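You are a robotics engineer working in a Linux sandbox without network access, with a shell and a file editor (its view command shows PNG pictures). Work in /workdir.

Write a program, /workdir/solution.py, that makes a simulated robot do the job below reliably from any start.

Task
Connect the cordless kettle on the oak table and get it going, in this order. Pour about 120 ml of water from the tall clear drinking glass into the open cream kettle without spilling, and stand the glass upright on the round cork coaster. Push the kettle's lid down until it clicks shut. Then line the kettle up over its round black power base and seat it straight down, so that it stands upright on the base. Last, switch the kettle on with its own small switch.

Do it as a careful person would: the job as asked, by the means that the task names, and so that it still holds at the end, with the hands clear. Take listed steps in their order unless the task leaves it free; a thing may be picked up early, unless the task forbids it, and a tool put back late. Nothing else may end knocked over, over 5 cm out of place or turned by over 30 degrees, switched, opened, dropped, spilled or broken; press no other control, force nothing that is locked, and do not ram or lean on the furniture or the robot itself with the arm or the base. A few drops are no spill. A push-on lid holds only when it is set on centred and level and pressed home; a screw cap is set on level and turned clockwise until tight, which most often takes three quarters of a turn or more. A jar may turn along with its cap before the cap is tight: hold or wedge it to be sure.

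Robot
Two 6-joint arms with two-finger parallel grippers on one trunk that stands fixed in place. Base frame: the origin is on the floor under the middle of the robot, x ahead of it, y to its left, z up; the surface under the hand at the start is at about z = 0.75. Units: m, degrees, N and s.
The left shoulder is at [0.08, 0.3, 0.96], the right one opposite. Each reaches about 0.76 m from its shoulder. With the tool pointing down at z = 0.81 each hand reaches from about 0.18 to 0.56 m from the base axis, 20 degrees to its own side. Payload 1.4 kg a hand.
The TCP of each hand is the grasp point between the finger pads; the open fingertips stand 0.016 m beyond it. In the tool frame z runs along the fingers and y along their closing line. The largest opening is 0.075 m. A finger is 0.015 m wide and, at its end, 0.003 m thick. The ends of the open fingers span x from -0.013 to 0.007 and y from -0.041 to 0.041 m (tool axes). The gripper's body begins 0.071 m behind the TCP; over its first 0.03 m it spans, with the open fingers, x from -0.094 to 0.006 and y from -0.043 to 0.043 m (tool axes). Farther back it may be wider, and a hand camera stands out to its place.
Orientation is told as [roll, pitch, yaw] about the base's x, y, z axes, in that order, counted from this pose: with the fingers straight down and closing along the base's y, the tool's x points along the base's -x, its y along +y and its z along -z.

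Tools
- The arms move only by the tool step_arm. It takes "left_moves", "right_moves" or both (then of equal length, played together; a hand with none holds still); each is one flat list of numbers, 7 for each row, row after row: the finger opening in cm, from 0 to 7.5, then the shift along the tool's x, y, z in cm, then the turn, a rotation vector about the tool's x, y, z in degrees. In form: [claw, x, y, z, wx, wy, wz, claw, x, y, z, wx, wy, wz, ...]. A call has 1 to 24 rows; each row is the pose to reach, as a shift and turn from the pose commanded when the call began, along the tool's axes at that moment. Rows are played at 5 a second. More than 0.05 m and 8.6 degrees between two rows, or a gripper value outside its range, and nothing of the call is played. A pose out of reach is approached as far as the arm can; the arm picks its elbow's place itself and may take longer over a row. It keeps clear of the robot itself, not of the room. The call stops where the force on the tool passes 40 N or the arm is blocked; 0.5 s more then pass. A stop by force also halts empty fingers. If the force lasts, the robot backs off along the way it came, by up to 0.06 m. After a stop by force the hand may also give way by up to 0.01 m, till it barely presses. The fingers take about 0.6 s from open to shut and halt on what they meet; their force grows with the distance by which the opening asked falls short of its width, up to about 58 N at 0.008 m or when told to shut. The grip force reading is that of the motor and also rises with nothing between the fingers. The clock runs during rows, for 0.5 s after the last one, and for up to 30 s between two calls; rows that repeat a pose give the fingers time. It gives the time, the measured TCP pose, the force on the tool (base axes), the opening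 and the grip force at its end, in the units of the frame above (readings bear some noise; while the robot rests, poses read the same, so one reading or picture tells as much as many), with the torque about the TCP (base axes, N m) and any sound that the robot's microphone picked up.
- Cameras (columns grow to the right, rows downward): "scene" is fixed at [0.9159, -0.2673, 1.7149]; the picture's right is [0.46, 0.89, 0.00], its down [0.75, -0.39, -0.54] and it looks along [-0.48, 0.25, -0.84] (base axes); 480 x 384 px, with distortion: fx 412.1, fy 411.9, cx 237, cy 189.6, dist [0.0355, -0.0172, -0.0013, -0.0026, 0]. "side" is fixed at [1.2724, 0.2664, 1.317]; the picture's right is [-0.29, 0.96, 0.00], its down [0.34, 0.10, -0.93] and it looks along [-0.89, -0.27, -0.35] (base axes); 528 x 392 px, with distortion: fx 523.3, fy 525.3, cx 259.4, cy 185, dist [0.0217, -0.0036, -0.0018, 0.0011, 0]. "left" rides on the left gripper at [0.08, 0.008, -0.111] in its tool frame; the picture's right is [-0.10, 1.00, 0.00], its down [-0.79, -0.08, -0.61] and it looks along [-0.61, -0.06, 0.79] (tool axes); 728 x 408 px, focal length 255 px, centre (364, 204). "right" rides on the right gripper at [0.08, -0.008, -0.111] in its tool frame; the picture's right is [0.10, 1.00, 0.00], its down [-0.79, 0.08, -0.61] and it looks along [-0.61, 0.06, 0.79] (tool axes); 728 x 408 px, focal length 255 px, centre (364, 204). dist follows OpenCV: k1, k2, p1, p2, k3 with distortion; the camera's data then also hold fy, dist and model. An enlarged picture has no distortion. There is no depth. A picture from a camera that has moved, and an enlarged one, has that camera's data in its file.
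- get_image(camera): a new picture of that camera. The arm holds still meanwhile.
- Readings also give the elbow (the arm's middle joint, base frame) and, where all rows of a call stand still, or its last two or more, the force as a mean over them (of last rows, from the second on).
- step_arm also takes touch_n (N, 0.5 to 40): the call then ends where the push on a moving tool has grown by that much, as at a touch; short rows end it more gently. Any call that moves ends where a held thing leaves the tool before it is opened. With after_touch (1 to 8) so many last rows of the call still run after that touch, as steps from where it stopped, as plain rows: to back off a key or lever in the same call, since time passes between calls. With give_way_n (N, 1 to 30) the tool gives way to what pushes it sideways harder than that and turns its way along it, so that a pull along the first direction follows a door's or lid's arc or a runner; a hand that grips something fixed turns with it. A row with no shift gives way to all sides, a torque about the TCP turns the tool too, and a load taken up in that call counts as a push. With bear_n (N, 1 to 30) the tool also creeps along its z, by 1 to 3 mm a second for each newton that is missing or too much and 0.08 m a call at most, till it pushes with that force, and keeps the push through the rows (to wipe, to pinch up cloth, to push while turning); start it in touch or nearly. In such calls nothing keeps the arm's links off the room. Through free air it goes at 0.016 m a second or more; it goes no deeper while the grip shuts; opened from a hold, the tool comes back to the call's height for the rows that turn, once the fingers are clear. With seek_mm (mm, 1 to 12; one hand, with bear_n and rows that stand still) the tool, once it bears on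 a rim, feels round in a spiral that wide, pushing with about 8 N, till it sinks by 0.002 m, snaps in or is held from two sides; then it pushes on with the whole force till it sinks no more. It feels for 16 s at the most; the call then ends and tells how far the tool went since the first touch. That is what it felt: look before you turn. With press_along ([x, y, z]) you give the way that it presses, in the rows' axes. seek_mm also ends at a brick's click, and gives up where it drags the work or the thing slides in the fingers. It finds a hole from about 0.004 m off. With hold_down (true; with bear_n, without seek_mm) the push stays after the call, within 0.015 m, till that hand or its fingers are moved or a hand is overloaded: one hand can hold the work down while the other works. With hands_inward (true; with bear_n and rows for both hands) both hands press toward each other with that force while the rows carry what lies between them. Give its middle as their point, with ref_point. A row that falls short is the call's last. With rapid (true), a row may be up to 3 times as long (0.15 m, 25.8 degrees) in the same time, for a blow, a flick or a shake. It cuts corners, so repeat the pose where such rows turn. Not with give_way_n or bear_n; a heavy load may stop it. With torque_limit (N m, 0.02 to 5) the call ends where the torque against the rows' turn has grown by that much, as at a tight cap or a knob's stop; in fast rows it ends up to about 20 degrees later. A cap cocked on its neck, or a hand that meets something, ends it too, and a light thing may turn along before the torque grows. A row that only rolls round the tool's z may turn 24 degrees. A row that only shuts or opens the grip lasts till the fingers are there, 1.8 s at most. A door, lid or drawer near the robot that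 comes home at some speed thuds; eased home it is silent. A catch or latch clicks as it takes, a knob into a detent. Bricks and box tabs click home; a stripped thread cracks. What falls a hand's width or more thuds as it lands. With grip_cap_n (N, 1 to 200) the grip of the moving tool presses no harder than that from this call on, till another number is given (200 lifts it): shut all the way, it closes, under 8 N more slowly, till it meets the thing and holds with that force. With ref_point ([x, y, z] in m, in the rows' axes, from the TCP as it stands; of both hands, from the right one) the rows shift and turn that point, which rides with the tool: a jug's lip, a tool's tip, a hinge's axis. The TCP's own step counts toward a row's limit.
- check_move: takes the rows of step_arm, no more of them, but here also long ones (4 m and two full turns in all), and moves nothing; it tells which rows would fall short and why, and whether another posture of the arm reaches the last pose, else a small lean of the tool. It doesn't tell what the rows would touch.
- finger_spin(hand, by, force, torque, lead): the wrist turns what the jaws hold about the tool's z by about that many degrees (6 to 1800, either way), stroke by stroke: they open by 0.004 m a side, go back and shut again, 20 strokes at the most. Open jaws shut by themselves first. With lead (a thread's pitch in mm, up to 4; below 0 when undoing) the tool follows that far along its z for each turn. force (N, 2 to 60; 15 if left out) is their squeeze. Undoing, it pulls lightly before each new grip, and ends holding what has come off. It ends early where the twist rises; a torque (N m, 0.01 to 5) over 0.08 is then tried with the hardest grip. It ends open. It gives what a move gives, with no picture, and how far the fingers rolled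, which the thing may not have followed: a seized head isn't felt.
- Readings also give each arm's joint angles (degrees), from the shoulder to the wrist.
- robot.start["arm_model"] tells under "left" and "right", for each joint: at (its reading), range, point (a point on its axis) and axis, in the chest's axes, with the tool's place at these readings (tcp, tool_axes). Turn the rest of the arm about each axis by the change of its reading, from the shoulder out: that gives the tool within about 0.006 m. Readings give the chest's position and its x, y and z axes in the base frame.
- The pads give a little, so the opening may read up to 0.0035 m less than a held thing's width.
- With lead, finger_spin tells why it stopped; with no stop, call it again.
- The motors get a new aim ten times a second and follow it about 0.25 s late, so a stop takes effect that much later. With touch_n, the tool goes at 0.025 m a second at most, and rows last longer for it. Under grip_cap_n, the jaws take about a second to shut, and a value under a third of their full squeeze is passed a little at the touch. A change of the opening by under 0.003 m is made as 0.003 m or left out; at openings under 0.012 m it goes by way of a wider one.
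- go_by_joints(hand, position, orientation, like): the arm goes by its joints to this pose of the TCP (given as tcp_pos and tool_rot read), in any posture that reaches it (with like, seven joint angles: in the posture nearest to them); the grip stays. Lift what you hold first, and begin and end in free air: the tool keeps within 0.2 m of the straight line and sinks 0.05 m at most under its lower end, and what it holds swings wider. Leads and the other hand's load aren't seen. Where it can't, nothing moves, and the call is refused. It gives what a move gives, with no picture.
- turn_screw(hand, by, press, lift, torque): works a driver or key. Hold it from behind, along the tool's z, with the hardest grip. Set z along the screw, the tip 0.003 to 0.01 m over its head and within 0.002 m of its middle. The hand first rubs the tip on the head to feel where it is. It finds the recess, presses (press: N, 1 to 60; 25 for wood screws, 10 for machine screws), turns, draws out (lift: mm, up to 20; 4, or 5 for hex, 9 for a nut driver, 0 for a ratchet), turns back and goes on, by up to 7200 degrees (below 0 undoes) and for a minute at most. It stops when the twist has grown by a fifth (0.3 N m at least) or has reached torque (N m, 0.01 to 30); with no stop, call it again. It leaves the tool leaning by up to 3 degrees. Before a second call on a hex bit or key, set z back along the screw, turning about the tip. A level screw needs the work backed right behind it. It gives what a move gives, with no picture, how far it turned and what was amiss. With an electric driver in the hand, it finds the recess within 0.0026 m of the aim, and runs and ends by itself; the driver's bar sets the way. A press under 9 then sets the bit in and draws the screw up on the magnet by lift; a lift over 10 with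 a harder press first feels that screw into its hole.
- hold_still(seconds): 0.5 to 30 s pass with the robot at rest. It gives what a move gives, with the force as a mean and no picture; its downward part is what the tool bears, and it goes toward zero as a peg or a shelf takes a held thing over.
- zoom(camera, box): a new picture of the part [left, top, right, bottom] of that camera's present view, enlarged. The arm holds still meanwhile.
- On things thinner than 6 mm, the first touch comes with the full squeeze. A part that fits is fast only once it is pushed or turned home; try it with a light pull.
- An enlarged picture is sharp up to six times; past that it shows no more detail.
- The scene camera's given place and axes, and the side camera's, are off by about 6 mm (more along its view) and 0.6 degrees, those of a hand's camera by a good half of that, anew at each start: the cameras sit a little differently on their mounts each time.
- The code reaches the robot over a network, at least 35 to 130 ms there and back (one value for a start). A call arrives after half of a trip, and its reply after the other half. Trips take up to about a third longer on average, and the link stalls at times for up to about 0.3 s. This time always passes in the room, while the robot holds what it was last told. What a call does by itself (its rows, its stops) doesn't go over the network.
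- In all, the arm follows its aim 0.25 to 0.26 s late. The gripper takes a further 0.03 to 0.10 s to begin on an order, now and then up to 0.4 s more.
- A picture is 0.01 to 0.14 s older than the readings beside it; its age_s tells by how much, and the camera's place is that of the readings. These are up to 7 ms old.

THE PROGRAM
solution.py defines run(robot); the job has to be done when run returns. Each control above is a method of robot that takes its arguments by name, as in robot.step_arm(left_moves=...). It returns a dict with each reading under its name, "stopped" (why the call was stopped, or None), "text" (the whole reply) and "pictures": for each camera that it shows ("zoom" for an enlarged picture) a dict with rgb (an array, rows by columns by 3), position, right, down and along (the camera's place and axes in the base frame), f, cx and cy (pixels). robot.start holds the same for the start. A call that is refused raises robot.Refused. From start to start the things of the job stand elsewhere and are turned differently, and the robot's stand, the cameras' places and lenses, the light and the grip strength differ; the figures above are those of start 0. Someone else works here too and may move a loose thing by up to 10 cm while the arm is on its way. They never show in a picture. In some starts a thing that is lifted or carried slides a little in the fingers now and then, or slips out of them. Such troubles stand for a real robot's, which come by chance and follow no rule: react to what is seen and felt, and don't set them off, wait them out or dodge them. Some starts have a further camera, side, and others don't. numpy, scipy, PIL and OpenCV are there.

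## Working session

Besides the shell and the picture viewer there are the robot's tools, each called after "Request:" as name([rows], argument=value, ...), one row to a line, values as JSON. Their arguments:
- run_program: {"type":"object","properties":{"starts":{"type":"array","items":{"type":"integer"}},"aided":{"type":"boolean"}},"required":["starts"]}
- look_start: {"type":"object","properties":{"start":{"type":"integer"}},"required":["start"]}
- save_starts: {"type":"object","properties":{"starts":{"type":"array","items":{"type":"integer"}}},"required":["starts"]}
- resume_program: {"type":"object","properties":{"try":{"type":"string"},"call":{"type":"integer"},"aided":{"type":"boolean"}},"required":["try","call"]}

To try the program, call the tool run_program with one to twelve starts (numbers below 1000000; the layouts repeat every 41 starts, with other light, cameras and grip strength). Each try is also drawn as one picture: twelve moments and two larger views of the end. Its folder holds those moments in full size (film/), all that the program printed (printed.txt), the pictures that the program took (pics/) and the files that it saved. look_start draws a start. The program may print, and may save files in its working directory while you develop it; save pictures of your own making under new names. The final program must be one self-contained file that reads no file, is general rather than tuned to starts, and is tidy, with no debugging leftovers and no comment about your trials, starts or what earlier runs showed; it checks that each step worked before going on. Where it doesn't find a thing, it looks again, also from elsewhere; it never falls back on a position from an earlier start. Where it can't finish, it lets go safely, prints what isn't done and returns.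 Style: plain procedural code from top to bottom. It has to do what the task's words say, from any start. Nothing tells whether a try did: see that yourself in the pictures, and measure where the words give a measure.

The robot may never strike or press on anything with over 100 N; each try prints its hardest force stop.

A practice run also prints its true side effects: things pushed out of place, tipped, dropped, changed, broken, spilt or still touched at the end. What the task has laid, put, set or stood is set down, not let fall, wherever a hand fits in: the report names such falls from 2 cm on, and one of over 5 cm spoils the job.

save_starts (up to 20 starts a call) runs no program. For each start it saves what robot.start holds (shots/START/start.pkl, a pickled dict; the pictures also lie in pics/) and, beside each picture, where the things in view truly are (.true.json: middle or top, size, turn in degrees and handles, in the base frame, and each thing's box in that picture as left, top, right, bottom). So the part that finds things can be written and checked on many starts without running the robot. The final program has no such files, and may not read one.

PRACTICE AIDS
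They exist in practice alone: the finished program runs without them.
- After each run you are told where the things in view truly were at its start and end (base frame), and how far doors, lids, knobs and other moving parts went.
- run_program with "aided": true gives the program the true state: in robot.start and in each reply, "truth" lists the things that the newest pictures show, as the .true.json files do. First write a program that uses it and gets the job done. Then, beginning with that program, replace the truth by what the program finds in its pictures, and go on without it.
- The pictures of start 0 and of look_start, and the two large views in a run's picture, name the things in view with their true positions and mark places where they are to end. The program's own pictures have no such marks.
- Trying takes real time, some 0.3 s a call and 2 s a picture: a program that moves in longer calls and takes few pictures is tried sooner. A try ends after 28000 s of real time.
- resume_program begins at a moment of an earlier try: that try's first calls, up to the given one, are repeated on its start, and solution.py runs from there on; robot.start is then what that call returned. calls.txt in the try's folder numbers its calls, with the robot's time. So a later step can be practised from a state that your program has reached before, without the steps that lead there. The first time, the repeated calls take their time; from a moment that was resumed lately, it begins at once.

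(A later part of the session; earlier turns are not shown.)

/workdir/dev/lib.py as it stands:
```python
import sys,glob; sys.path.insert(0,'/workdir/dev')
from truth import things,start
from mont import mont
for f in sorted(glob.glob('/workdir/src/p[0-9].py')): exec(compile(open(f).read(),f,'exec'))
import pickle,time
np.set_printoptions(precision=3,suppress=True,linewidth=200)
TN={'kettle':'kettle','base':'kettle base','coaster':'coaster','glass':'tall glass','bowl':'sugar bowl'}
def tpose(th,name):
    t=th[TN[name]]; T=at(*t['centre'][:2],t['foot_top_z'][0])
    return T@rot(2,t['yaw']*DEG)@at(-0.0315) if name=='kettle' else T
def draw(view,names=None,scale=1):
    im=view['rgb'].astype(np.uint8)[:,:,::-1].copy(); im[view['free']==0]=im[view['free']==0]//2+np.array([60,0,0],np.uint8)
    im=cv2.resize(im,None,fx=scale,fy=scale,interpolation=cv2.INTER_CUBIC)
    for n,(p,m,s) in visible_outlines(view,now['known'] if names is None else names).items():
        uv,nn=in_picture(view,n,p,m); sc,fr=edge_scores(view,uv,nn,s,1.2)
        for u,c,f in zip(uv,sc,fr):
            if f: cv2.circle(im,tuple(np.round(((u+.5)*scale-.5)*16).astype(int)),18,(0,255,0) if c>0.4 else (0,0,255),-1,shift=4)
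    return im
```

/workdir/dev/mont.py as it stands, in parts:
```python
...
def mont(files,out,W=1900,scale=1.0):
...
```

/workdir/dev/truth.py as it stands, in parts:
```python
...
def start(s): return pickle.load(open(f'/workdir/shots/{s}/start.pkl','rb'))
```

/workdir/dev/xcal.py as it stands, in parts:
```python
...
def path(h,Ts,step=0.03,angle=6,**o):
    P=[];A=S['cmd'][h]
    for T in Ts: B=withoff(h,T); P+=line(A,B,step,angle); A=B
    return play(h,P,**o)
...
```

```bash
cd /workdir/dev; cat mk.sh; cat xmove.py xload.py xcal.py cal0.py; cat plan0.py; cat truth.py
```

```text
#!/bin/bash
cd /workdir/dev; cat kin.py xmove.py "$@" > ../solution.py
import pickle, time
S = {"log": []}
np.set_printoptions(precision=4, suppress=True, linewidth=200)

def begin(robot):
    S["robot"], S["reply"] = robot, robot.start
    S["cmd"] = {h: read_pose(robot.start, h) for h in SIDE}
    S["claw"] = {h: 7.5 for h in SIDE}
    S["truth"] = {}
    note_truth(robot.start)

def note_truth(r):
    for t in r.get("truth") or []:
        S["truth"][t["name"] + ("_top" if "top" in t else "")] = t

def call(name, **kw):
    r = getattr(S["robot"], name)(**kw)
    if "left_tcp_pos" in r: S["reply"] = r
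    note_truth(r)
    S["log"].append(dict(name=name, kw=kw, r=r, reply={k: v for k, v in S["reply"].items() if k not in ("pictures","truth")}, cmd={h: S["cmd"][h].copy() for h in SIDE}, truth=dict(S["truth"])))
    return r

def extra(r):
    return [l for l in r["text"].split("\n") if not l.startswith(("left_", "right_", "chest", "time", "left joints", "right joints"))]

def show(hand, label=""):
    r = S["reply"]; T = read_pose(r, hand); C = S["cmd"][hand]; qc = solve_arm(hand, C)
    print(len(S["log"]), label, "t", r["time"], "pos", T[:3, 3], "dp", ((T[:3, 3] - C[:3, 3]) * 1000).round(1), "q", np.degrees(read_joints(r, hand)).round(1), "dq", None if qc is None else np.degrees(read_joints(r, hand) - qc).round(1),
          "F", r[hand + "_force"], "M", r[hand + "_wrist_torque"], "w", r[hand + "_grip_width"], r[hand + "_gripper_force"], extra(r))

def play(hand, poses, claw=None, **opts):
    if claw is not None: S["claw"][hand] = claw
    r = None
    for i in range(0, len(poses), 24):
        part = poses[i:i + 24]; inv = inverse(S["cmd"][hand]); rows = []
        for T in part:
            D = inv @ T
            rows += [S["claw"][hand], *(D[:3, 3] * 100), *np.degrees(turn_of(D[:3, :3]))]
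        S["cmd"][hand] = part[-1]
        r = call("step_arm", **{hand + "_moves": [float(v) for v in rows]}, **opts)
        if r["stopped"]:
            S["cmd"][hand] = read_pose(r, hand); break
    return r

def line(A, B, step=0.04, angle=7.0):
    w = turn_of(A[:3, :3].T @ B[:3, :3]); d = B[:3, 3] - A[:3, 3]
    n = int(max(1, np.ceil(max(np.linalg.norm(d) / step, np.degrees(np.linalg.norm(w)) / angle))))
    return [pose(A[:3, 3] + d * t, A[:3, :3] @ turn(w * t)) for t in np.arange(1, n + 1) / n]

def go_line(hand, T, step=0.04, angle=7.0, **opts):
    return play(hand, line(S["cmd"][hand], T, step, angle), **opts)

def go_joint(hand, T, step=0.04, angle=7.0, **opts):
    a, b = solve_arm(hand, S["cmd"][hand]), solve_arm(hand, T)
    assert b is not None and (b > LOW).all() and (b < HIGH).all(), (hand, None if b is None else np.degrees(b))
    n = 1
    while True:
        P = [chain(hand, a + (b - a) * t)[1] for t in np.arange(n + 1) / n]
        if all(len(line(A, B, step, angle)) == 1 for A, B in zip(P, P[1:])): break
        n += 1
    return play(hand, P[1:], **opts)

def tool(p, yaw, down, roll=0):
    """down: degrees below the horizon that the fingers point."""
    return pose(p, rz(np.radians(yaw)) @ ry(np.radians(90 + down)) @ rz(np.radians(roll)))

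def shifted(T, d):
    T = T.copy(); T[:3, 3] += d; return T

def finish():
    pickle.dump(S["log"], open("log.pkl", "wb"))
def jac(h,q):
    T=frames(h,q)[3]; J=np.zeros((6,6))
    for i in range(6):
        d=np.zeros(6); d[i]=1e-5; U=frames(h,q+d)[3]; J[:3,i]=(U[:3,3]-T[:3,3])/1e-5; J[3:,i]=turn_of(U[:3,:3]@T[:3,:3].T)/1e-5
    return J
KP=np.array([80,80,80,10,10,10.])
def sag(h,T,com,W):
    q=ik(h,T); F=np.array([0,0,-W]); return jac(h,q).T@np.r_[F,np.cross(com-T[:3,3],F)]/KP
def resync(h,T):
    e=Rotation.from_matrix(T[:3,:3]@TOOL_DOWN).as_euler('xyz',degrees=True)
    S['cmd'][h]=T; return call('go_by_joints',hand=h,position=[float(v) for v in T[:3,3]],orientation=[float(v) for v in e])
def probe(h,label,poses,**o):
    t0=S['reply']['time']; C=poses[-1]; r=play(h,poses,**o); M=read_pose(r,h)
    print(label,'rows',len(poses),'dt %.1f'%(r['time']-t0),'dp',((M[:3,3]-C[:3,3])*1000).round(1),'dq',np.degrees(read_joints(r,h)-ik(h,C)).round(1),r[h+'_force'],r['stopped']); return r
def kpts():
    t=S['truth']; return np.array([t['kettle']['centre'],t['kettle']['handles'][0],t['kettle lid']['pivot'],t['kettle switch']['pivot']])
def kfull():
    if 'kloc' not in S: S['kloc']=place(inv(kpose()),kpts())
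    A,B=S['kloc'],kpts(); R=Rotation.align_vectors(B-B.mean(0),A-A.mean(0))[0].as_matrix(); return pose(B.mean(0)-R@A.mean(0),R)
def ks(h,label,r=None):
    K=kfull(); T=true(h); G=inv(K)@T; C=S['cmd'][h]; M=read_pose(S['reply'],h)
    print('   %-8s K'%label,K[:3,3].round(3),'ypr',Rotation.from_matrix(K[:3,:3]).as_euler('ZYX',degrees=True).round(1),'foot',S['truth']['kettle']['foot_top_z'][0],'tcp in K',(G[:3,3]*1000).round(0),'down %.1f'%np.degrees(np.arcsin(-G[2,2])),
      'dp %.0f'%(1000*np.linalg.norm(M[:3,3]-C[:3,3])),'dq',np.degrees(read_joints(S['reply'],h)-ik(h,C)).round(1),'w',S['reply'][h+'_grip_width'],S['reply']['stopped'] or '')
def delta(x): return pose(x[:3],turn(x[3:6]))
def BB(h):
    b=pose([0.06,0.3*SIDE[h],0.92]); return b@delta(np.array(CAL[h][12:]))@inverse(b)
def tocmd(h,T):
    q=ik(h,inverse(BB(h))@T)-CAL[h][:6]
    if slack(q)<-3: print('WARN',h,np.degrees(q))
    return chain(h,q)[1]
def true(h): return BB(h)@chain(h,read_joints(S['reply'],h)+CAL[h][:6])[1]
OFFS={h:np.zeros(6) for h in SIDE}
def withoff(h,T): return chain(h,ik(h,tocmd(h,T))+OFFS[h])[1]
def path(h,Ts,step=0.03,angle=6,**o):
    P=[];A=S['cmd'][h]
    for T in Ts: B=withoff(h,T); P+=line(A,B,step,angle); A=B
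    return play(h,P,**o)
def settle(h,T,n=1):
    for _ in range(n):
        OFFS[h]=OFFS[h]+(ik(h,tocmd(h,T))-read_joints(S['reply'],h)); path(h,[T])
def claw(h,c,**o): return play(h,[S['cmd'][h]],claw=c,**o)
def tr(*names):
    for n in names:
        t=S['truth'][n]; print('     ',n,{k:t[k] for k in ('centre','yaw','tilt','now','foot_top_z') if k in t})
def kpose():
    t=S['truth']['kettle']; a=np.radians(t['yaw']); return pose(np.array([t['centre'][0],t['centre'][1],0.75])-0.0315*np.array([np.cos(a),np.sin(a),0]),rz(a))
def zoom_at(cam,p,size):
    v=S['robot'].start['pictures'][cam]; d=np.array(p)-v['position']; z=d@v['along']; u,w=v['cx']+v['f']*(d@v['right'])/z,v['cy']+v['f']*(d@v['down'])/z; r=size*v['f']/z/2
    H,W=v['rgb'].shape[:2]
    return call('zoom',camera=cam,box=[int(max(0,u-r*1.25)),int(max(0,w-r)),int(min(W,u+r*1.25)),int(min(H,w+r))])
CAL={'left': [0.0217, 0.0122, 0.0023, 0.0029, -0.0483, -0.0663, 0.0014, -0.0019, -0.0025, 0.0006, 0.0002, 0.0001, -0.0004, 0.0047, -0.0036, 0.0008, -0.0205, 0.0009], 'right': [0.0121, 0.009, 0.0122, 0.0613, -0.0405, -0.026, 0.0018, -0.0025, -0.0024, -0.0041, 0.0028, 0.0005, 0.0153, 0.0038, -0.0044, -0.0041, -0.0143, 0.0005]}
import sys; sys.path.insert(0,'/workdir/dev')
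from kin import *
def rot(axis,a):
    a=np.asarray(a,float); c,s=np.cos(a),np.sin(a); R=np.zeros(a.shape+(4,4)); i,j=(axis+1)%3,(axis+2)%3
    R[...,axis,axis]=R[...,3,3]=1; R[...,i,i]=R[...,j,j]=c; R[...,j,i]=s; R[...,i,j]=-s; return R
def at(x=0,y=0,z=0):
    x,y,z=np.broadcast_arrays(x,y,z); T=np.zeros(x.shape+(4,4))+np.eye(4); T[...,0,3]=x;T[...,1,3]=y;T[...,2,3]=z; return T
def inv(T): return np.linalg.inv(T)
def place(T,P): return P@np.swapaxes(T[...,:3,:3],-1,-2)+T[...,None,:3,3]
def ik(hand,T):
    w=(T@[-0.0442,0,-0.1664,1])[...,:3]-[0.06,0.3*SIDE[hand],0.96]
    swing=np.arctan2(w[...,1],w[...,0]); L=rot(2,-swing)@T
    side=np.arcsin(np.clip(L[...,1,2],-1,1)); pitch=np.arctan2(L[...,0,2],L[...,2,2])%(2*np.pi)
    rest=rot(0,side)@rot(1,-pitch)@L
    out,up=np.hypot(w[...,0],w[...,1])-0.02-WRIST*np.sin(pitch),w[...,2]-WRIST*np.cos(pitch)
    bend=np.arccos(np.clip((out**2+up**2-UPPER**2-FORE**2)/(2*UPPER*FORE),-1,1))
    lift=np.arctan2(out,up)-np.arctan2(FORE*np.sin(bend),UPPER+FORE*np.cos(bend))
    return np.stack([swing,lift,bend+FORE_BEND,wrap(pitch-lift-bend-FORE_BEND),side,np.arctan2(rest[...,1,0],rest[...,0,0])],-1)
def frames(hand,q):
    a=at(0.06,0.3*SIDE[hand],0.96)@rot(2,q[...,0])@at(0.02)@rot(1,q[...,1])
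    b=a@at(z=UPPER)@rot(1,q[...,2]-FORE_BEND); c=b@at(z=FORE)@rot(1,q[...,3]+FORE_BEND)
    return a,b,c,c@at(z=WRIST)@rot(0,-q[...,4])@rot(2,q[...,5])@at(0.0442,0,0.1664)
LO=np.radians([-120,-85,28,-85,-82,-115]); HI=np.radians([120,115,168,85,82,115])
def slack(q): return np.degrees(np.minimum(q-LO,HI-q).min(-1))
def fingers(w):
    P=[]
    for z,x0,x1,t in [(0.016,-0.008,0.006,0.003),(0,-0.02,0.008,0.005),(-0.02,-0.033,0.01,0.010),(-0.04,-0.05,0.012,0.016),(-0.055,-0.07,0.013,0.02),(-0.067,-0.094,0.014,0.022)]:
        for x in np.linspace(x0,x1,int((x1-x0)/0.017)+2):
            for s in(-1,1): P+=[(x,s*w/2,z),(x,s*(w/2+t),z)]
    return np.array(P)
PALM=np.array([(x,y,z,0.003) for x in np.linspace(-0.091,0.003,6) for y in np.linspace(-0.045,0.045,5) for z in(-0.073,-0.095)]+[(-0.044,0,z,0.032) for z in(-0.12,-0.145,-0.17)]
  +[(x,0,-0.118,0.007) for x in (0,0.02,0.04,0.06)]+[(0.087,0,-0.119,0.022)])
def body(hand,q):
    a,b,c,T=frames(hand,q)
    A=np.array([(0,0,z,0.04) for z in(0.15,0.21,0.264)]);B=np.array([(0,0,z,0.04) for z in (0.05,0.1,0.15,0.2,0.25)]);C=np.array([(0,0,0.04,0.035),(-0.06,0,0.074,0.035)])
    return np.concatenate([place(F,X[:,:3]) for F,X in((a,A),(b,B),(c,C),(T,PALM))],-2),np.r_[A[:,3],B[:,3],C[:,3],PALM[:,3]]
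def d_cyl(X,r,z0,z1):
    a=np.hypot(X[...,0],X[...,1])-r; b=np.maximum(z0-X[...,2],X[...,2]-z1)
    return np.hypot(np.maximum(a,0),np.maximum(b,0))+np.minimum(np.maximum(a,b),0)
def d_seg(X,a,b):
    a,b=np.array(a),np.array(b); t=np.clip((X-a)@(b-a)/((b-a)@(b-a)),0,1); return np.linalg.norm(X-a-t[...,None]*(b-a),axis=-1)
HP=[(0.06,0,0.178),(0.105,0,0.180),(0.121,0,0.16),(0.127,0,0.07),(0.11,0,0.047),(0.075,0,0.037)]
def lidT(a): return at(0.062,0,0.199)@rot(1,a)@at(-0.062,0,-0.199)
def d_kettle(X,K,lid,handle=True,withlid=True):
    X=place(inv(K),X); d=d_cyl(X,np.interp(X[...,2],[0.03,0.196],[0.078,0.06]),0,0.196)
    d=np.minimum(d,d_seg(X,(-0.05,0,0.183),(-0.064,0,0.188))-0.012)
    d=np.minimum(d,d_seg(X,(0.035,-0.06,0.022),(0.058,-0.1,0.022))-0.013)
    if handle:
        for a,b in zip(HP,HP[1:]): d=np.minimum(d,d_seg(X,a,b)-0.0115)
    if withlid:
        L=place(inv(lidT(lid)),X); d=np.minimum(d,np.maximum(d_cyl(L,0.0585,0.192,0.204),-0.042-L[...,0])); d=np.minimum(d,d_cyl(L-[-0.008,0,0],0.016,0.2,0.226))
    return d
def d_room(X,hand):
    d=X[...,2]-0.75
    d=np.minimum(d,np.maximum(X[...,0]-0.14,X[...,2]-0.81)); d=np.minimum(d,d_cyl(X-[0.06,0.3*SIDE[hand],0],0.05,0.8,1.0))
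    return np.minimum(d,0.46-abs(X[...,1]+(0.02 if hand=='left' else 0)*0))
def tool(yaw,down,roll=0): return rot(2,np.radians(yaw))@rot(1,np.radians(90+down))@rot(2,np.radians(roll))
GL=np.array([(0.03*np.cos(a),0.03*np.sin(a),z) for a in np.arange(10)*np.pi/5 for z in np.linspace(0,0.176,7)])
KP=np.array([80,80,75,10.5,10,10.])
def axes_of(hand,q):
    a,b,c,T=frames(hand,q); w=c@at(z=WRIST)
    P=np.stack([a[...,:3,3]*0+[0.06,0.3*SIDE[hand],0.96],a[...,:3,3],b[...,:3,3],c[...,:3,3],w[...,:3,3],w[...,:3,3]],-2)
    A=np.stack([a[...,:3,2]*0+[0,0,1],a[...,:3,1],a[...,:3,1],a[...,:3,1],-c[...,:3,0],T[...,:3,2]],-2)
    return P,A
def sagq(hand,q,com,W):
    P,A=axes_of(hand,q); return np.sum(A*np.cross(com[...,None,:]-P,[0,0,-W]),-1)/KP
def sagsize(hand,T,com,W):
    q=ik(hand,T); qc=q-sagq(hand,q,com,W); C=frames(hand,qc)[3]
    ang=np.degrees(np.arccos(np.clip((np.einsum('...ij,...ij',C[...,:3,:3],T[...,:3,:3])-1)/2,-1,1)))
    return np.linalg.norm(C[...,:3,3]-T[...,:3,3],axis=-1),ang,qc
import pickle, json, glob, numpy as np
def things(s):
    d={}
    for f in sorted(glob.glob(f'/workdir/shots/{s}/pics/*.true.json')):
        for t in json.load(open(f))['things']:
            k=t['name']+('_top' if 'top' in t else '')
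            d.setdefault(k,t)
    return d
def start(s): return pickle.load(open(f'/workdir/shots/{s}/start.pkl','rb'))
```

```bash
cd /workdir/dev; cat e8.py; echo ------; cat e9.py; echo -----; cat e11.py; echo ----; cat t7.py; ls ../runs/011_start0 ../runs/011_start0/pics | head -80
```

```text
def run(robot):
  begin(robot); kfull(); R=np.radians
  try:
    for h in SIDE: go_line(h,shifted(S['cmd'][h],[0,0,0.1]))
    h='left'
    def KK(x,y,yaw): return at(x,y,0.75)@rot(2,R(yaw))
    def stroke(name,g,w,K2,back):
        K=kpose(); T=K@g; OFFS[h]=np.zeros(6); print(name,np.degrees(ik(h,T)).round(0),np.degrees(ik(h,K2@g)).round(0))
        go_joint(h,tocmd(h,at(z=0.05)@T@at(z=-back)),claw=w); path(h,[T@at(z=-back*0.6)]); settle(h,T@at(z=-back*0.6)); call('get_image',camera=h); path(h,[T],step=0.015); ks(h,'in'); claw(h,0); ks(h,'grip'); tr('kettle lid'); call('get_image',camera=h)
        L=line(K,K2,0.015,5)
        for i in range(0,len(L),6): path(h,[A@g for A in L[i:i+6]],angle=8); ks(h,'turn'); print('      want',L[i:i+6][-1][:2,3],np.degrees(np.arctan2(*L[i:i+6][-1][[1,0],0])).round(1),S['reply'][h+'_force'],S['truth']['kettle lid']['now'])
        zoom_at('side',[*K2[:2,3],0.92],0.35)
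        claw(h,w); ks(h,'open'); go_line(h,S['cmd'][h]@at(z=-back),step=0.02); ks(h,'off'); go_line(h,shifted(S['cmd'][h],[0,0,0.05])); tr('kettle lid')
    stroke('handle',at(0.123,0,0.11)@tool4(210,35)@at(z=0.002),5,KK(0.48,0.02,95),0.07)
    go_joint(h,tool([0.3,0.2,1.1],-30,30))
    # pour
    K=kpose(); h='right'; g=S['truth']['tall glass']['centre']; c=S['truth']['coaster']['centre']
    G=at(z=0.10)@tool4(0,24); G0=at(g[0],g[1],0.75)@rot(2,R(-30))
    go_joint(h,tocmd(h,G0@at(-0.08,0,0.1)@G)); call('get_image',camera=h); path(h,[G0@at(-0.07)@G]); settle(h,G0@at(-0.07)@G); call('get_image',camera=h)
    path(h,[G0@G],step=0.02); claw(h,0); show(h,'grip'); tr('tall glass'); call('get_image',camera=h)
    def hold(As,W=4.7,step=0.03,angle=6):
        P=[]
        for A in As: OFFS[h]=-sag(h,A@G,(A@[0,0,0.06,1])[:3],W); P+=line(P[-1] if P else S['cmd'][h],withoff(h,A@G),step,angle)
        r=play(h,P); print('     ',r['time'],r['stopped'],'tool true',np.degrees(np.arccos((true(h)@inv(G))[2,2])).round(1),end=''); tr('tall glass'); return r
    hold([at(z=0.06)@G0]); call('get_image',camera=h)
    al=R([0,30,50,62,75,88]); inset=np.array([-0.1,-0.085,-0.055,-0.022,-0.02,-0.02]); up=np.array([0.02,0.02,0.02,0.008,0,0])
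    def P(a):
        a=R(a); return at(*K[:2,3],0.946)@rot(2,R(105))@at(np.interp(a,al,inset),0,0.04+np.interp(a,al,up))@rot(1,a)@at(-0.03,0,-0.176)@rot(2,R(-30))
    hold(line(at(z=0.06)@G0,P(0),0.02,5)); call('get_image',camera=h)
    for top in (73,77,81,84):
        hold([P(a) for a in range(5,66,5)]); call('get_image',camera=h)
        hold([P(a) for a in np.linspace(66,top,10)]); call('get_image',camera=h); zoom_at('side',[*K[:2,3]+[0,-0.07],0.99],0.25)
        for i in range(2): call('hold_still',seconds=1.5); call('get_image',camera=h)
        tr('tall glass'); zoom_at('side',[*K[:2,3]+[0,-0.07],0.99],0.25)
        hold([P(a) for a in range(70,-1,-5)]); call('get_image',camera=h)
    zoom_at('scene',[*K[:2,3],0.9],0.2)
    C0=at(c[0],c[1],0.756)@rot(2,R(10))
    hold(line(P(0),at(z=0.03)@C0,0.02,5),3.5)
    for z,W in ((0.01,3.5),(0,3.5),(0,1.5),(0,0)): hold([at(z=z)@C0],W,0.005)
    claw(h,7.5); tr('tall glass'); path(h,[C0@at(-0.07)@G,C0@at(-0.1,0,0.15)@G]); tr('tall glass')
    OFFS[h]=np.zeros(6); T=tool([c[0]-0.075,c[1],1.03],0,70)
    go_joint(h,tool([0.3,-0.3,1.05],20,50))
    h='left'; K=kpose(); OFFS[h]=np.zeros(6)
    def L(a,d=0): return pose((K@lidT(np.radians(a))@[-0.02,0,0.204+d,1])[:3],(K@tool4(200,40))[:3,:3])@at(z=-0.014)
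    go_joint(h,tocmd(h,L(82,0.06)),claw=6); path(h,[L(82,0.01)]+[L(a) for a in range(80,69,-5)],step=0.015); show(h,'lid'); tr('kettle lid'); path(h,[L(82,0.08)])
  finally: finish()
------
def run(robot):
  R=np.radians
  robot.start=dict(robot.start); begin(robot)
  robot.start['pictures']={c:call('get_image',camera=c)['pictures'][c] for c in ('scene','side')}; kfull()
  try:
    for h in SIDE: resync(h,shifted(read_pose(robot.start,h),[0,0,0.02]))
    h='right'; g=S['truth']['tall glass']['centre']; G0=at(g[0],g[1],0.756)@rot(2,R(5))
    def look(T,box):
        go_joint(h,tocmd(h,T)); call('get_image',camera=h); call('zoom',camera=h,box=box)
    look(G0@at(-0.075,0,0.2)@tool4(0,62),[254,30,474,250])
    look(G0@at(-0.1,0,0.2)@tool4(0,25),[254,30,474,250])
    look(G0@at(-0.1,0,0.08)@tool4(0,18),[284,20,444,150])
    zoom_at('side',[g[0],g[1],0.79],0.09)
    go_line(h,shifted(S['cmd'][h],[-0.05,0,0.2])); go_joint(h,tool([0.3,-0.3,1.05],20,50))
    h='left'; K=kpose(); b=S['truth']['kettle base']['centre']
    g=at(0.068,0,0.125)@tool4(180,50)@at(z=-0.016); T=K@g
    go_joint(h,tocmd(h,at(z=0.04)@T@at(z=-0.08)),claw=4.5); path(h,[T@at(z=-0.04)]); path(h,[T],step=0.015,); ks(h,'in'); play(h,[S['cmd'][h]],claw=2.8); path(h,[K@at(-0.015)@g],step=0.005); ks(h,'press'); claw(h,0); ks(h,'grip')
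    def carry(Ks,Ws,step=0.03,angle=6,**o):
        P=[]
        for A,W in zip(Ks,Ws): OFFS[h]=-sag(h,A@g,(A@[0.01,0,0.09,1])[:3],W); P+=line(P[-1] if P else S['cmd'][h],withoff(h,A@g),step,angle)
        r=play(h,P,**o); print('      rows',len(P),'F',r[h+'_force'],r[h+'_wrist_torque'],extra(r)); return r
    W=11.3; K=kpose(); U=at(z=0.05)@K; B=at(b[0],b[1],0.767)@rot(2,R(222)); print('base',b)
    carry([at(z=z)@K for z in np.linspace(0,0.05,10)],np.minimum(np.linspace(2,16,10),W)); ks(h,'lift'); g=inv(kfull())@true(h); call('get_image',camera=h)
    L=line(U,at(z=0.025)@B,0.02,7); L=[at(z=0.0)@A for A in L]+[at(z=0.04)@B]
    carry(L,[W]*30,0.05,8.5); ks(h,'over'); call('get_image',camera=h); zoom_at('side',[b[0],b[1],0.8],0.25); zoom_at('scene',[b[0],b[1],0.8],0.25)
    for off in ((0,0),(0.006,0),(0,0.010),(-0.014,0)):
        e=np.zeros(3)
        for i in range(2):
            e[:2]+=np.array(b[:2])+off-kfull()[:2,3]
            carry([at(*e)@at(z=z)@B for z in (0.025,0.02,0.03,0.04)],[W]*4); ks(h,'align')
        carry([at(*e)@at(z=z)@B for z in (0.03,0.02,0.01,0.005,0,0,0,0,0,0)],[W,W,W,W,W,9,7,5,2,0]); ks(h,'landed %s'%(off,)); tr('kettle base')
        call('get_image',camera=h); zoom_at('side',[b[0],b[1],0.8],0.25)
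        if off==(-0.014,0): break
        carry([at(*e)@at(z=z)@B for z in np.linspace(0,0.04,10)],np.minimum(np.linspace(2,16,10),W)); ks(h,'lift')
    for d in ((0.02,0),(0,0.01),(0,-0.01),(0,0)): carry([at(*d)@at(*e)@B],[0],0.005); ks(h,'wiggle'); tr('kettle base')
    claw(h,4.5); ks(h,'open'); go_line(h,S['cmd'][h]@at(z=-0.07),step=0.02); ks(h,'off'); OFFS[h]=np.zeros(6); go_line(h,shifted(S['cmd'][h],[0,0,0.03])); claw(h,0)
    K=kfull(); zoom_at('side',[b[0],b[1],0.8],0.25)
    T=K@rot(2,R(-60))@at(0.1165,0,0.026)@tool4(180,45)@at(z=-0.016); print(np.degrees(ik(h,T)))
    go_joint(h,tocmd(h,at(z=0.12)@T@at(z=-0.03))); path(h,[at(z=0.025)@T]); settle(h,at(z=0.025)@T); call('get_image',camera=h); zoom_at('scene',[b[0],b[1],0.8],0.25)
    for z in (0.01,0,-0.005,-0.01,-0.015,-0.02,-0.03,-0.04):
        path(h,[at(z=z)@T],step=0.005); show(h,'press %s'%z); tr('kettle switch'); ks(h,'')
    path(h,[at(z=0.04)@T]); tr('kettle switch'); call('get_image',camera=h); zoom_at('scene',[b[0],b[1],0.8],0.25); zoom_at('side',[b[0],b[1],0.8],0.25)
    path(h,[at(z=0.15)@T@at(z=-0.04)]); call('hold_still',seconds=20); print(extra(S['reply'])); call('get_image',camera='scene'); tr('kettle switch')
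  finally: finish()
-----
def run(robot):
  R=np.radians
  begin(robot); kfull()
  try:
    for h in SIDE: go_line(h,shifted(S['cmd'][h],[0,0,0.1]))
    h='left'; claw(h,0)
    T=kpose()@rot(2,R(-60))@at(0.1165,0,0.026)@tool4(225,50)@at(z=-0.016)
    go_joint(h,tocmd(h,at(z=0.06)@T)); path(h,[at(z=0.025)@T]); settle(h,at(z=0.025)@T)
    for z in (0.005,0,-0.002,-0.004,-0.006,-0.008,-0.01,-0.012,-0.015):
        path(h,[at(z=z)@T],step=0.005); print(z,extra(S['reply']),S['reply']['left_force'],end=''); tr('kettle switch')
        if S['truth']['kettle switch']['now']>13: break
    path(h,[at(z=0.025)@T]); print(extra(S['reply'])); tr('kettle switch','kettle')
    call('hold_still',seconds=5); print(extra(S['reply'])); call('get_image',camera='scene'); tr('kettle switch','kettle')
  finally: finish()
----
import sys; sys.path.insert(0,'/workdir/dev')
from vis0 import *; import pickle
from plan0 import at,rot,tool as tool4,inv,ik
exec(open('/workdir/dev/cal0.py').read()); exec(open('/workdir/dev/xcal.py').read())
np.set_printoptions(precision=4,suppress=True,linewidth=200)
log=pickle.load(open('runs/011_start0/log.pkl','rb')); h='right'; out=[]
for i,l in enumerate(log):
    p=l['r'].get('pictures',{}).get('right')
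    if p is None: continue
    t=l['truth']['tall glass']
    if t['tilt']>5: continue
    v=make_view(p); T=BB(h)@chain(h,read_joints(l['reply'],h)+CAL[h][:6])[1]; C=T@inverse(read_pose(l['reply'],h))@v['T']@delta(np.array(CAL[h][6:12]))
    g=np.array(t['centre'])-[0,0,0.088]; d=C[:3,3]-g; a0=np.arctan2(d[1],d[0])
    z=np.arange(0.0,0.12,0.0002); a=a0+np.linspace(-1.5,1.5,150)
    P=np.stack([0.029*np.cos(a)[None]+0*z[:,None],0.029*np.sin(a)[None]+0*z[:,None],z[:,None]+0*a],-1)+g
    im=sample(v['rgb'],project(v,P,C))[::-1].astype(np.uint8)[:,:,::-1].copy()
    for zz in range(0,120,10): cv2.line(im,(0,599-zz*5),(8,599-zz*5),(0,0,255)); cv2.putText(im,str(zz),(9,603-zz*5),0,.35,(0,0,255))
    print(i,d,t['tilt']); out.append(im)
cv2.imwrite('v/a.png',np.hstack(out))
../runs/011_start0:
calls.txt
film
film.png
log.pkl
pics
printed.txt
solution.py

../runs/011_start0/pics:
000_left.json
000_left.png
000_right.json
000_right.png
000_scene.json
000_scene.png
000_side.json
000_side.png
007_left.json
007_left.png
010_left.json
010_left.png
014_zoom.json
014_zoom.png
021_right.json
021_right.png
025_right.json
025_right.png
028_right.json
028_right.png
030_right.json
030_right.png
033_right.json
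033_right.png
035_right.json
035_right.png
038_right.json
038_right.png
039_zoom.json
039_zoom.png
041_right.json
041_right.png
043_right.json
043_right.png
044_zoom.json
044_zoom.png
047_right.json
047_right.png
049_right.json
049_right.png
052_right.json
052_right.png
053_zoom.json
053_zoom.png
055_right.json
055_right.png
057_right.json
057_right.png
058_zoom.json
058_zoom.png
061_right.json
061_right.png
063_right.json
063_right.png
066_right.json
066_right.png
067_zoom.json
067_zoom.png
069_right.json
069_right.png
071_right.json
071_right.png
072_zoom.json
072_zoom.png
075_right.json
075_right.png
077_right.json
077_right.png
080_right.json
080_right.png
```

```bash
cd /workdir; python3 -c "
import sys; sys.path.insert(0,'dev')
from lib import *
ims=[]
for s in (0,1,5,9,14,32):
    st=start(s); ims.append(cv2.resize(np.array(st['pictures']['scene']['rgb'])[:,:,::-1].astype(np.uint8),None,fx=1.4,fy=1.4,interpolation=cv2.INTER_CUBIC))
mont(ims,'v/a.jpg',W=2020)
"; cat dev/mont.py; head -c 1500 shots/0/pics/*scene.true.json; cat runs/011_start0/printed.txt | tail -30
```

```text
import sys, cv2, numpy as np, os
def mont(files,out,W=1900,scale=1.0):
    ims=[]
    for f in files:
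        im=cv2.imread(f) if isinstance(f,str) else f
        if im is None: continue
        if scale!=1: im=cv2.resize(im,None,fx=scale,fy=scale,interpolation=cv2.INTER_CUBIC if scale>1 else cv2.INTER_AREA)
        im=im.copy()
        if isinstance(f,str): cv2.putText(im,os.path.basename(f)[:-4],(3,14),0,0.5,(0,0,255),1)
        ims.append(im)
    rows=[];cur=[];w=0
    for im in ims:
        if cur and w+im.shape[1]>W: rows.append(cur);cur=[];w=0
        cur.append(im);w+=im.shape[1]
    rows.append(cur)
    Wm=max(sum(i.shape[1] for i in r) for r in rows)
    R=[]
    for r in rows:
        h=max(i.shape[0] for i in r); a=np.zeros((h,Wm,3),np.uint8);x=0
        for i in r: a[:i.shape[0],x:x+i.shape[1]]=i;x+=i.shape[1]
        R.append(a)
    cv2.imwrite(out,np.vstack(R),[1,92])
if __name__=='__main__':
    mont(sys.argv[3:],sys.argv[1],scale=float(sys.argv[2]))
{"time_s": 0.0, "things": [{"name": "tall glass", "centre": [0.517, -0.22, 0.838], "size": [0.06, 0.06, 0.176], "yaw": -179.0, "tilt": 0, "foot_top_z": [0.75, 0.926], "box": [150, 228, 188, 285]}, {"name": "kettle", "centre": [0.548, -0.017, 0.848], "size": [0.219, 0.156, 0.196], "yaw": 136.0, "tilt": 0, "foot_top_z": [0.75, 0.946], "handles": [[0.481, 0.048, 0.863]], "box": [219, 198, 284, 291]}, {"name": "coaster", "centre": [0.619, -0.216, 0.753], "size": [0.1, 0.1, 0.006], "yaw": 92.0, "tilt": 0, "foot_top_z": [0.75, 0.756], "box": [171, 288, 215, 333]}, {"name": "kettle lid", "centre": [0.532, -0.002, 1.006], "handles": [[0.518, 0.013, 1.026]], "moves": "turns", "axis": [-0.7, -0.72, 0.0], "pivot": [0.527, 0.004, 0.949], "now": 81.8, "shut_open": [0.0, 82.0], "box": [235, 169, 292, 201]}, {"name": "kettle base", "top": [0.431, 0.361, 0.767], "size": [0.02, 0.02], "yaw": -53.0}, {"name": "kettle switch", "centre":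 [0.598, 0.069, 0.772], "handles": [[0.6, 0.074, 0.776]], "moves": "turns", "axis": [-0.97, 0.25, 0.0], "pivot": [0.589, 0.031, 0.772], "now": 0.0, "shut_open": [0.0, 14.0], "box": [284, 241, 303, 254]}, {"name": "sugar bowl lid", "centre": [0.43, -0.36, 0.826], "size": [0.078, 0.078, 0.036], "yaw": 90.0, "tilt": 0, "foot_top_z": [0.808, 0.844], "handles": [[0.43, -0.36, 0.84]], "box": [82, 242, 117, 273]}, {"name": "sugar bowl", "centre": [0.43, -0.36, 0.782], "size": [0.089, 0.089, 0.065], "yaw": 90.0, "tilt": 0, "foot_top_z": [0.75, 0.815], "box": [84, 251, 12      kettle lid {'centre': [0.474, 0.063, 1.006], 'now': 81.8}
23 grip t 26.3 pos [ 0.5122 -0.2166  0.8588] dp [-1.5  1.6  2.5] q [ 23.   25.4 127.9 -29.3 -44.2  30.6] dq [ 0.2 -0.6  0.4 -0.   0.1 -0.1] F [-2.6, 0.2, 1.3] M [0.03, 0.1, -0.01] w 0.0587 57.6 []
      tall glass {'centre': [0.516, -0.221, 0.838], 'yaw': -180.0, 'tilt': 0, 'foot_top_z': [0.75, 0.926]}
      27.8 None tool true 0.2      tall glass {'centre': [0.521, -0.22, 0.896], 'yaw': 180.0, 'tilt': 1, 'foot_top_z': [0.807, 0.985]}
      32.9 None tool true 0.5      tall glass {'centre': [0.512, -0.114, 0.924], 'yaw': -76.0, 'tilt': 2, 'foot_top_z': [0.835, 1.014]}
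      36.1 None tool true 64.8      tall glass {'centre': [0.509, -0.101, 0.985], 'yaw': -76.0, 'tilt': 63, 'foot_top_z': [0.918, 1.052]}
      38.8 None tool true 72.6      tall glass {'centre': [0.508, -0.1, 0.993], 'yaw': -78.0, 'tilt': 71, 'foot_top_z': [0.935, 1.051]}
      tall glass {'centre': [0.508, -0.1, 0.993], 'yaw': -78.0, 'tilt': 71, 'foot_top_z': [0.935, 1.051]}
      47.0 None tool true 1.6      tall glass {'centre': [0.516, -0.113, 0.929], 'yaw': -76.0, 'tilt': 1, 'foot_top_z': [0.841, 1.017]}
      50.4 None tool true 64.8      tall glass {'centre': [0.508, -0.1, 0.985], 'yaw': -76.0, 'tilt': 63, 'foot_top_z': [0.918, 1.052]}
      53.1 None tool true 76.7      tall glass {'centre': [0.507, -0.1, 0.996], 'yaw': -78.0, 'tilt': 75, 'foot_top_z': [0.944, 1.049]}
      tall glass {'centre': [0.507, -0.099, 0.996], 'yaw': -78.0, 'tilt': 75, 'foot_top_z': [0.944, 1.049]}
      61.6 None tool true 1.5      tall glass {'centre': [0.515, -0.114, 0.93], 'yaw': -76.0, 'tilt': 1, 'foot_top_z': [0.841, 1.018]}
      64.8 None tool true 65.0      tall glass {'centre': [0.509, -0.101, 0.984], 'yaw': -77.0, 'tilt': 63, 'foot_top_z': [0.917, 1.051]}
      67.5 None tool true 81.0      tall glass {'centre': [0.508, -0.099, 1.004], 'yaw': -80.0, 'tilt': 79, 'foot_top_z': [0.957, 1.051]}
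      tall glass {'centre': [0.508, -0.099, 1.004], 'yaw': -81.0, 'tilt': 79, 'foot_top_z': [0.957, 1.051]}
      76.0 None tool true 1.7      tall glass {'centre': [0.517, -0.111, 0.93], 'yaw': -79.0, 'tilt': 4, 'foot_top_z': [0.839, 1.02]}
      79.3 None tool true 64.9      tall glass {'centre': [0.511, -0.1, 0.986], 'yaw': -83.0, 'tilt': 62, 'foot_top_z': [0.915, 1.057]}
      82.0 None tool true 83.9      tall glass {'centre': [0.51, -0.1, 1.01], 'yaw': -97.0, 'tilt': 81, 'foot_top_z': [0.963, 1.056]}
      tall glass {'centre': [0.51, -0.099, 1.01], 'yaw': -97.0, 'tilt': 81, 'foot_top_z': [0.963, 1.056]}
      90.7 None tool true 2.0      tall glass {'centre': [0.517, -0.112, 0.932], 'yaw': -79.0, 'tilt': 4, 'foot_top_z': [0.842, 1.023]}
      94.1 None tool true 0.3      tall glass {'centre': [0.62, -0.22, 0.874], 'yaw': -144.0, 'tilt': 2, 'foot_top_z': [0.784, 0.964]}
      95.7 None tool true 0.2      tall glass {'centre': [0.623, -0.219, 0.858], 'yaw': -144.0, 'tilt': 3, 'foot_top_z': [0.768, 0.947]}
      96.8 None tool true 0.3      tall glass {'centre': [0.625, -0.219, 0.851], 'yaw': -144.0, 'tilt': 3, 'foot_top_z': [0.761, 0.941]}
      98.4 None tool true 0.5      tall glass {'centre': [0.622, -0.219, 0.845], 'yaw': -144.0, 'tilt': 2, 'foot_top_z': [0.755, 0.934]}
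      99.8 None tool true 0.4      tall glass {'centre': [0.622, -0.219, 0.845], 'yaw': -144.0, 'tilt': 2, 'foot_top_z': [0.755, 0.934]}
      tall glass {'centre': [0.626, -0.218, 0.844], 'yaw': -144.0, 'tilt': 0, 'foot_top_z': [0.756, 0.932]}
      tall glass {'centre': [0.626, -0.218, 0.844], 'yaw': -144.0, 'tilt': 0, 'foot_top_z': [0.756, 0.932]}
87 lid t 109.2 pos [0.4726 0.0534 1.0373] dp [-3.3  2.2  0.7] q [-23.6  18.3  79.7  41.5 -29.7  35. ] dq [ 0.2 -0.6  0.6  0.5 -0.3  0.2] F [-3.7, 2.2, -1.9] M [0.01, 0.05, -0.06] w 0.0597 0.0 ['heard: click']
      kettle lid {'centre': [0.478, 0.014, 0.949], 'now': -0.0}
```

View /workdir/v/a.jpg

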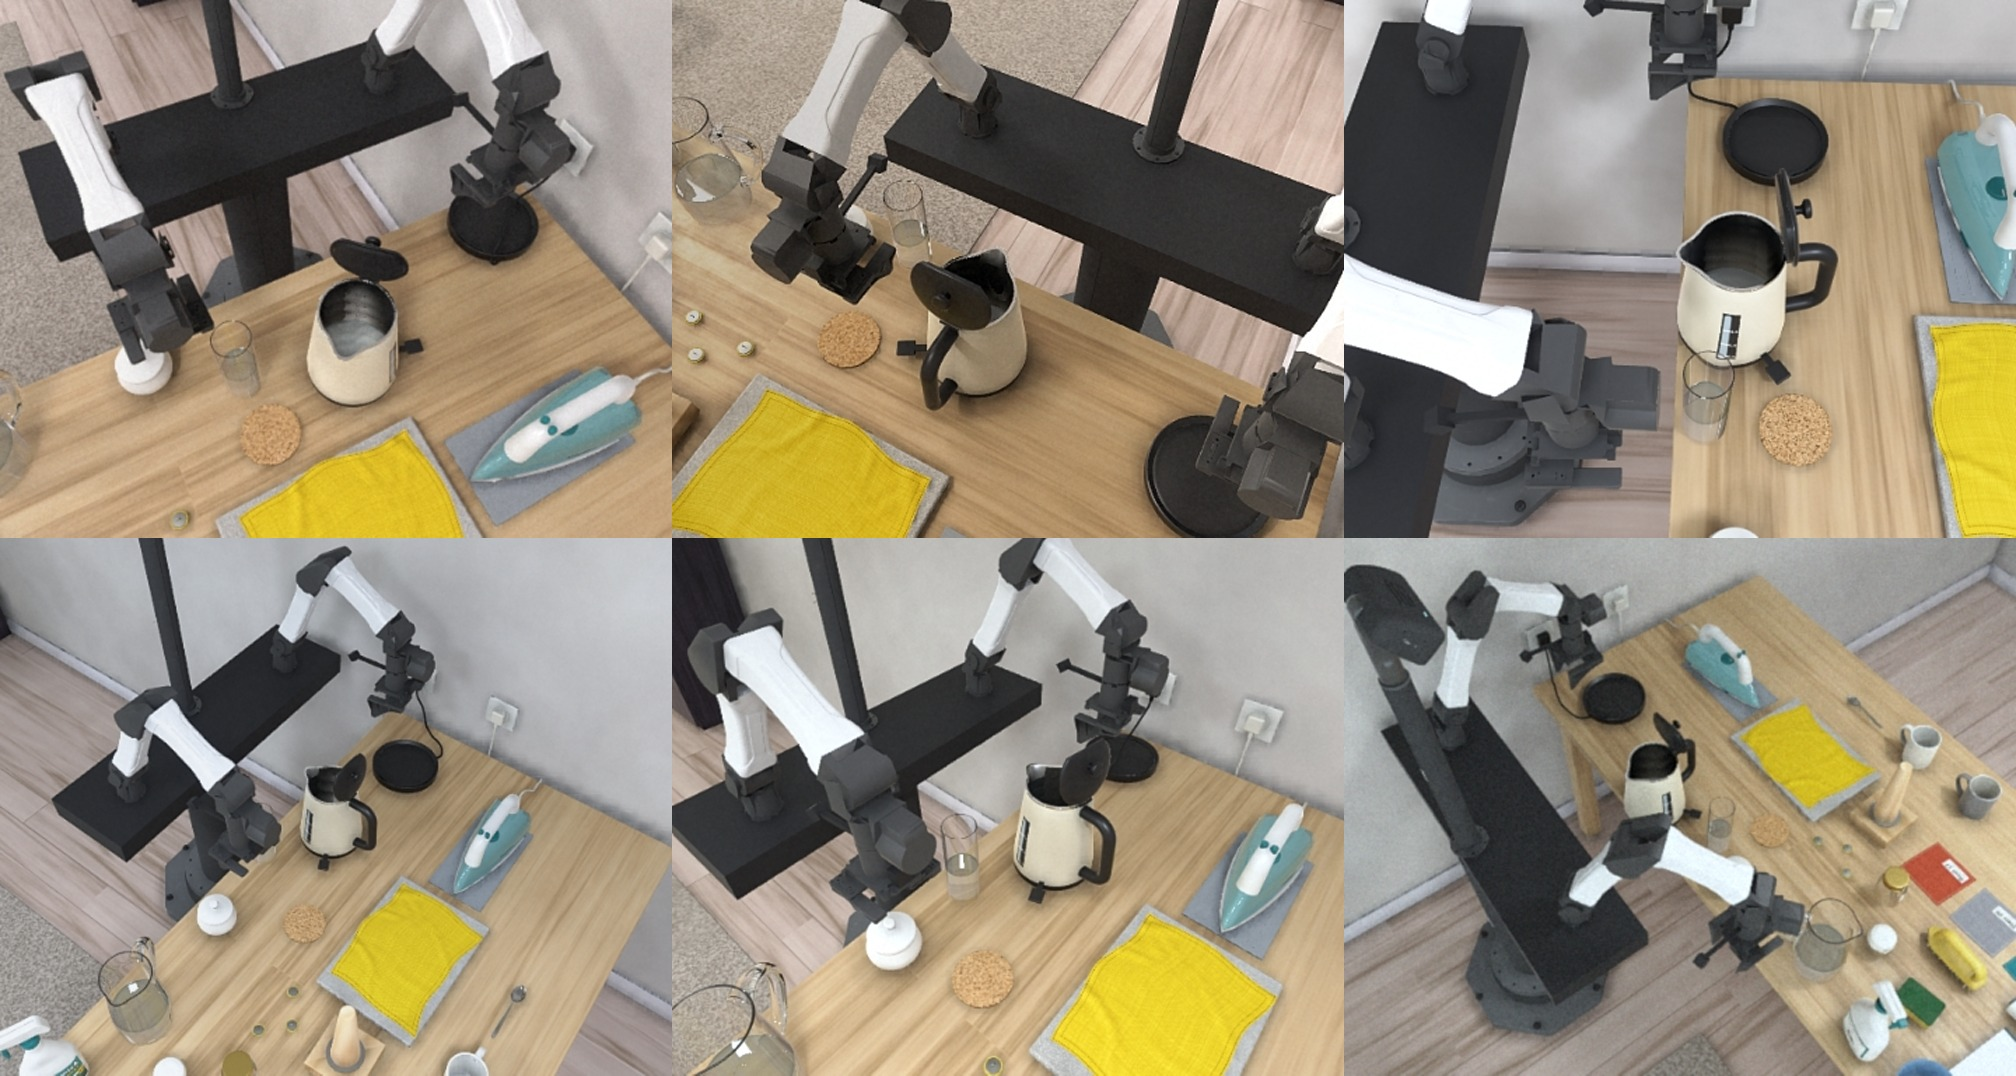

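```bash
cd /workdir; ls runs/012_start0/pics | grep png | head -30; P=runs/011_start0/pics; Q=runs/012_start0/pics; python3 dev/mont.py v/a.jpg 0.85 $P/028_right.png $P/030_right.png $P/033_right.png $P/061_right.png $P/075_right.png $P/080_right.png $P/072_zoom.png $(ls $Q/*zoom.png | head -4)
```

```text
106_scene.png
107_side.png
111_right.png
112_zoom.png
115_right.png
116_zoom.png
118_right.png
119_zoom.png
120_zoom.png
132_left.png
134_left.png
135_zoom.png
136_zoom.png
141_left.png
142_zoom.png
148_left.png
149_zoom.png
155_left.png
156_zoom.png
162_left.png
163_zoom.png
173_zoom.png
177_left.png
178_zoom.png
189_left.png
190_zoom.png
191_zoom.png
195_scene.png
```

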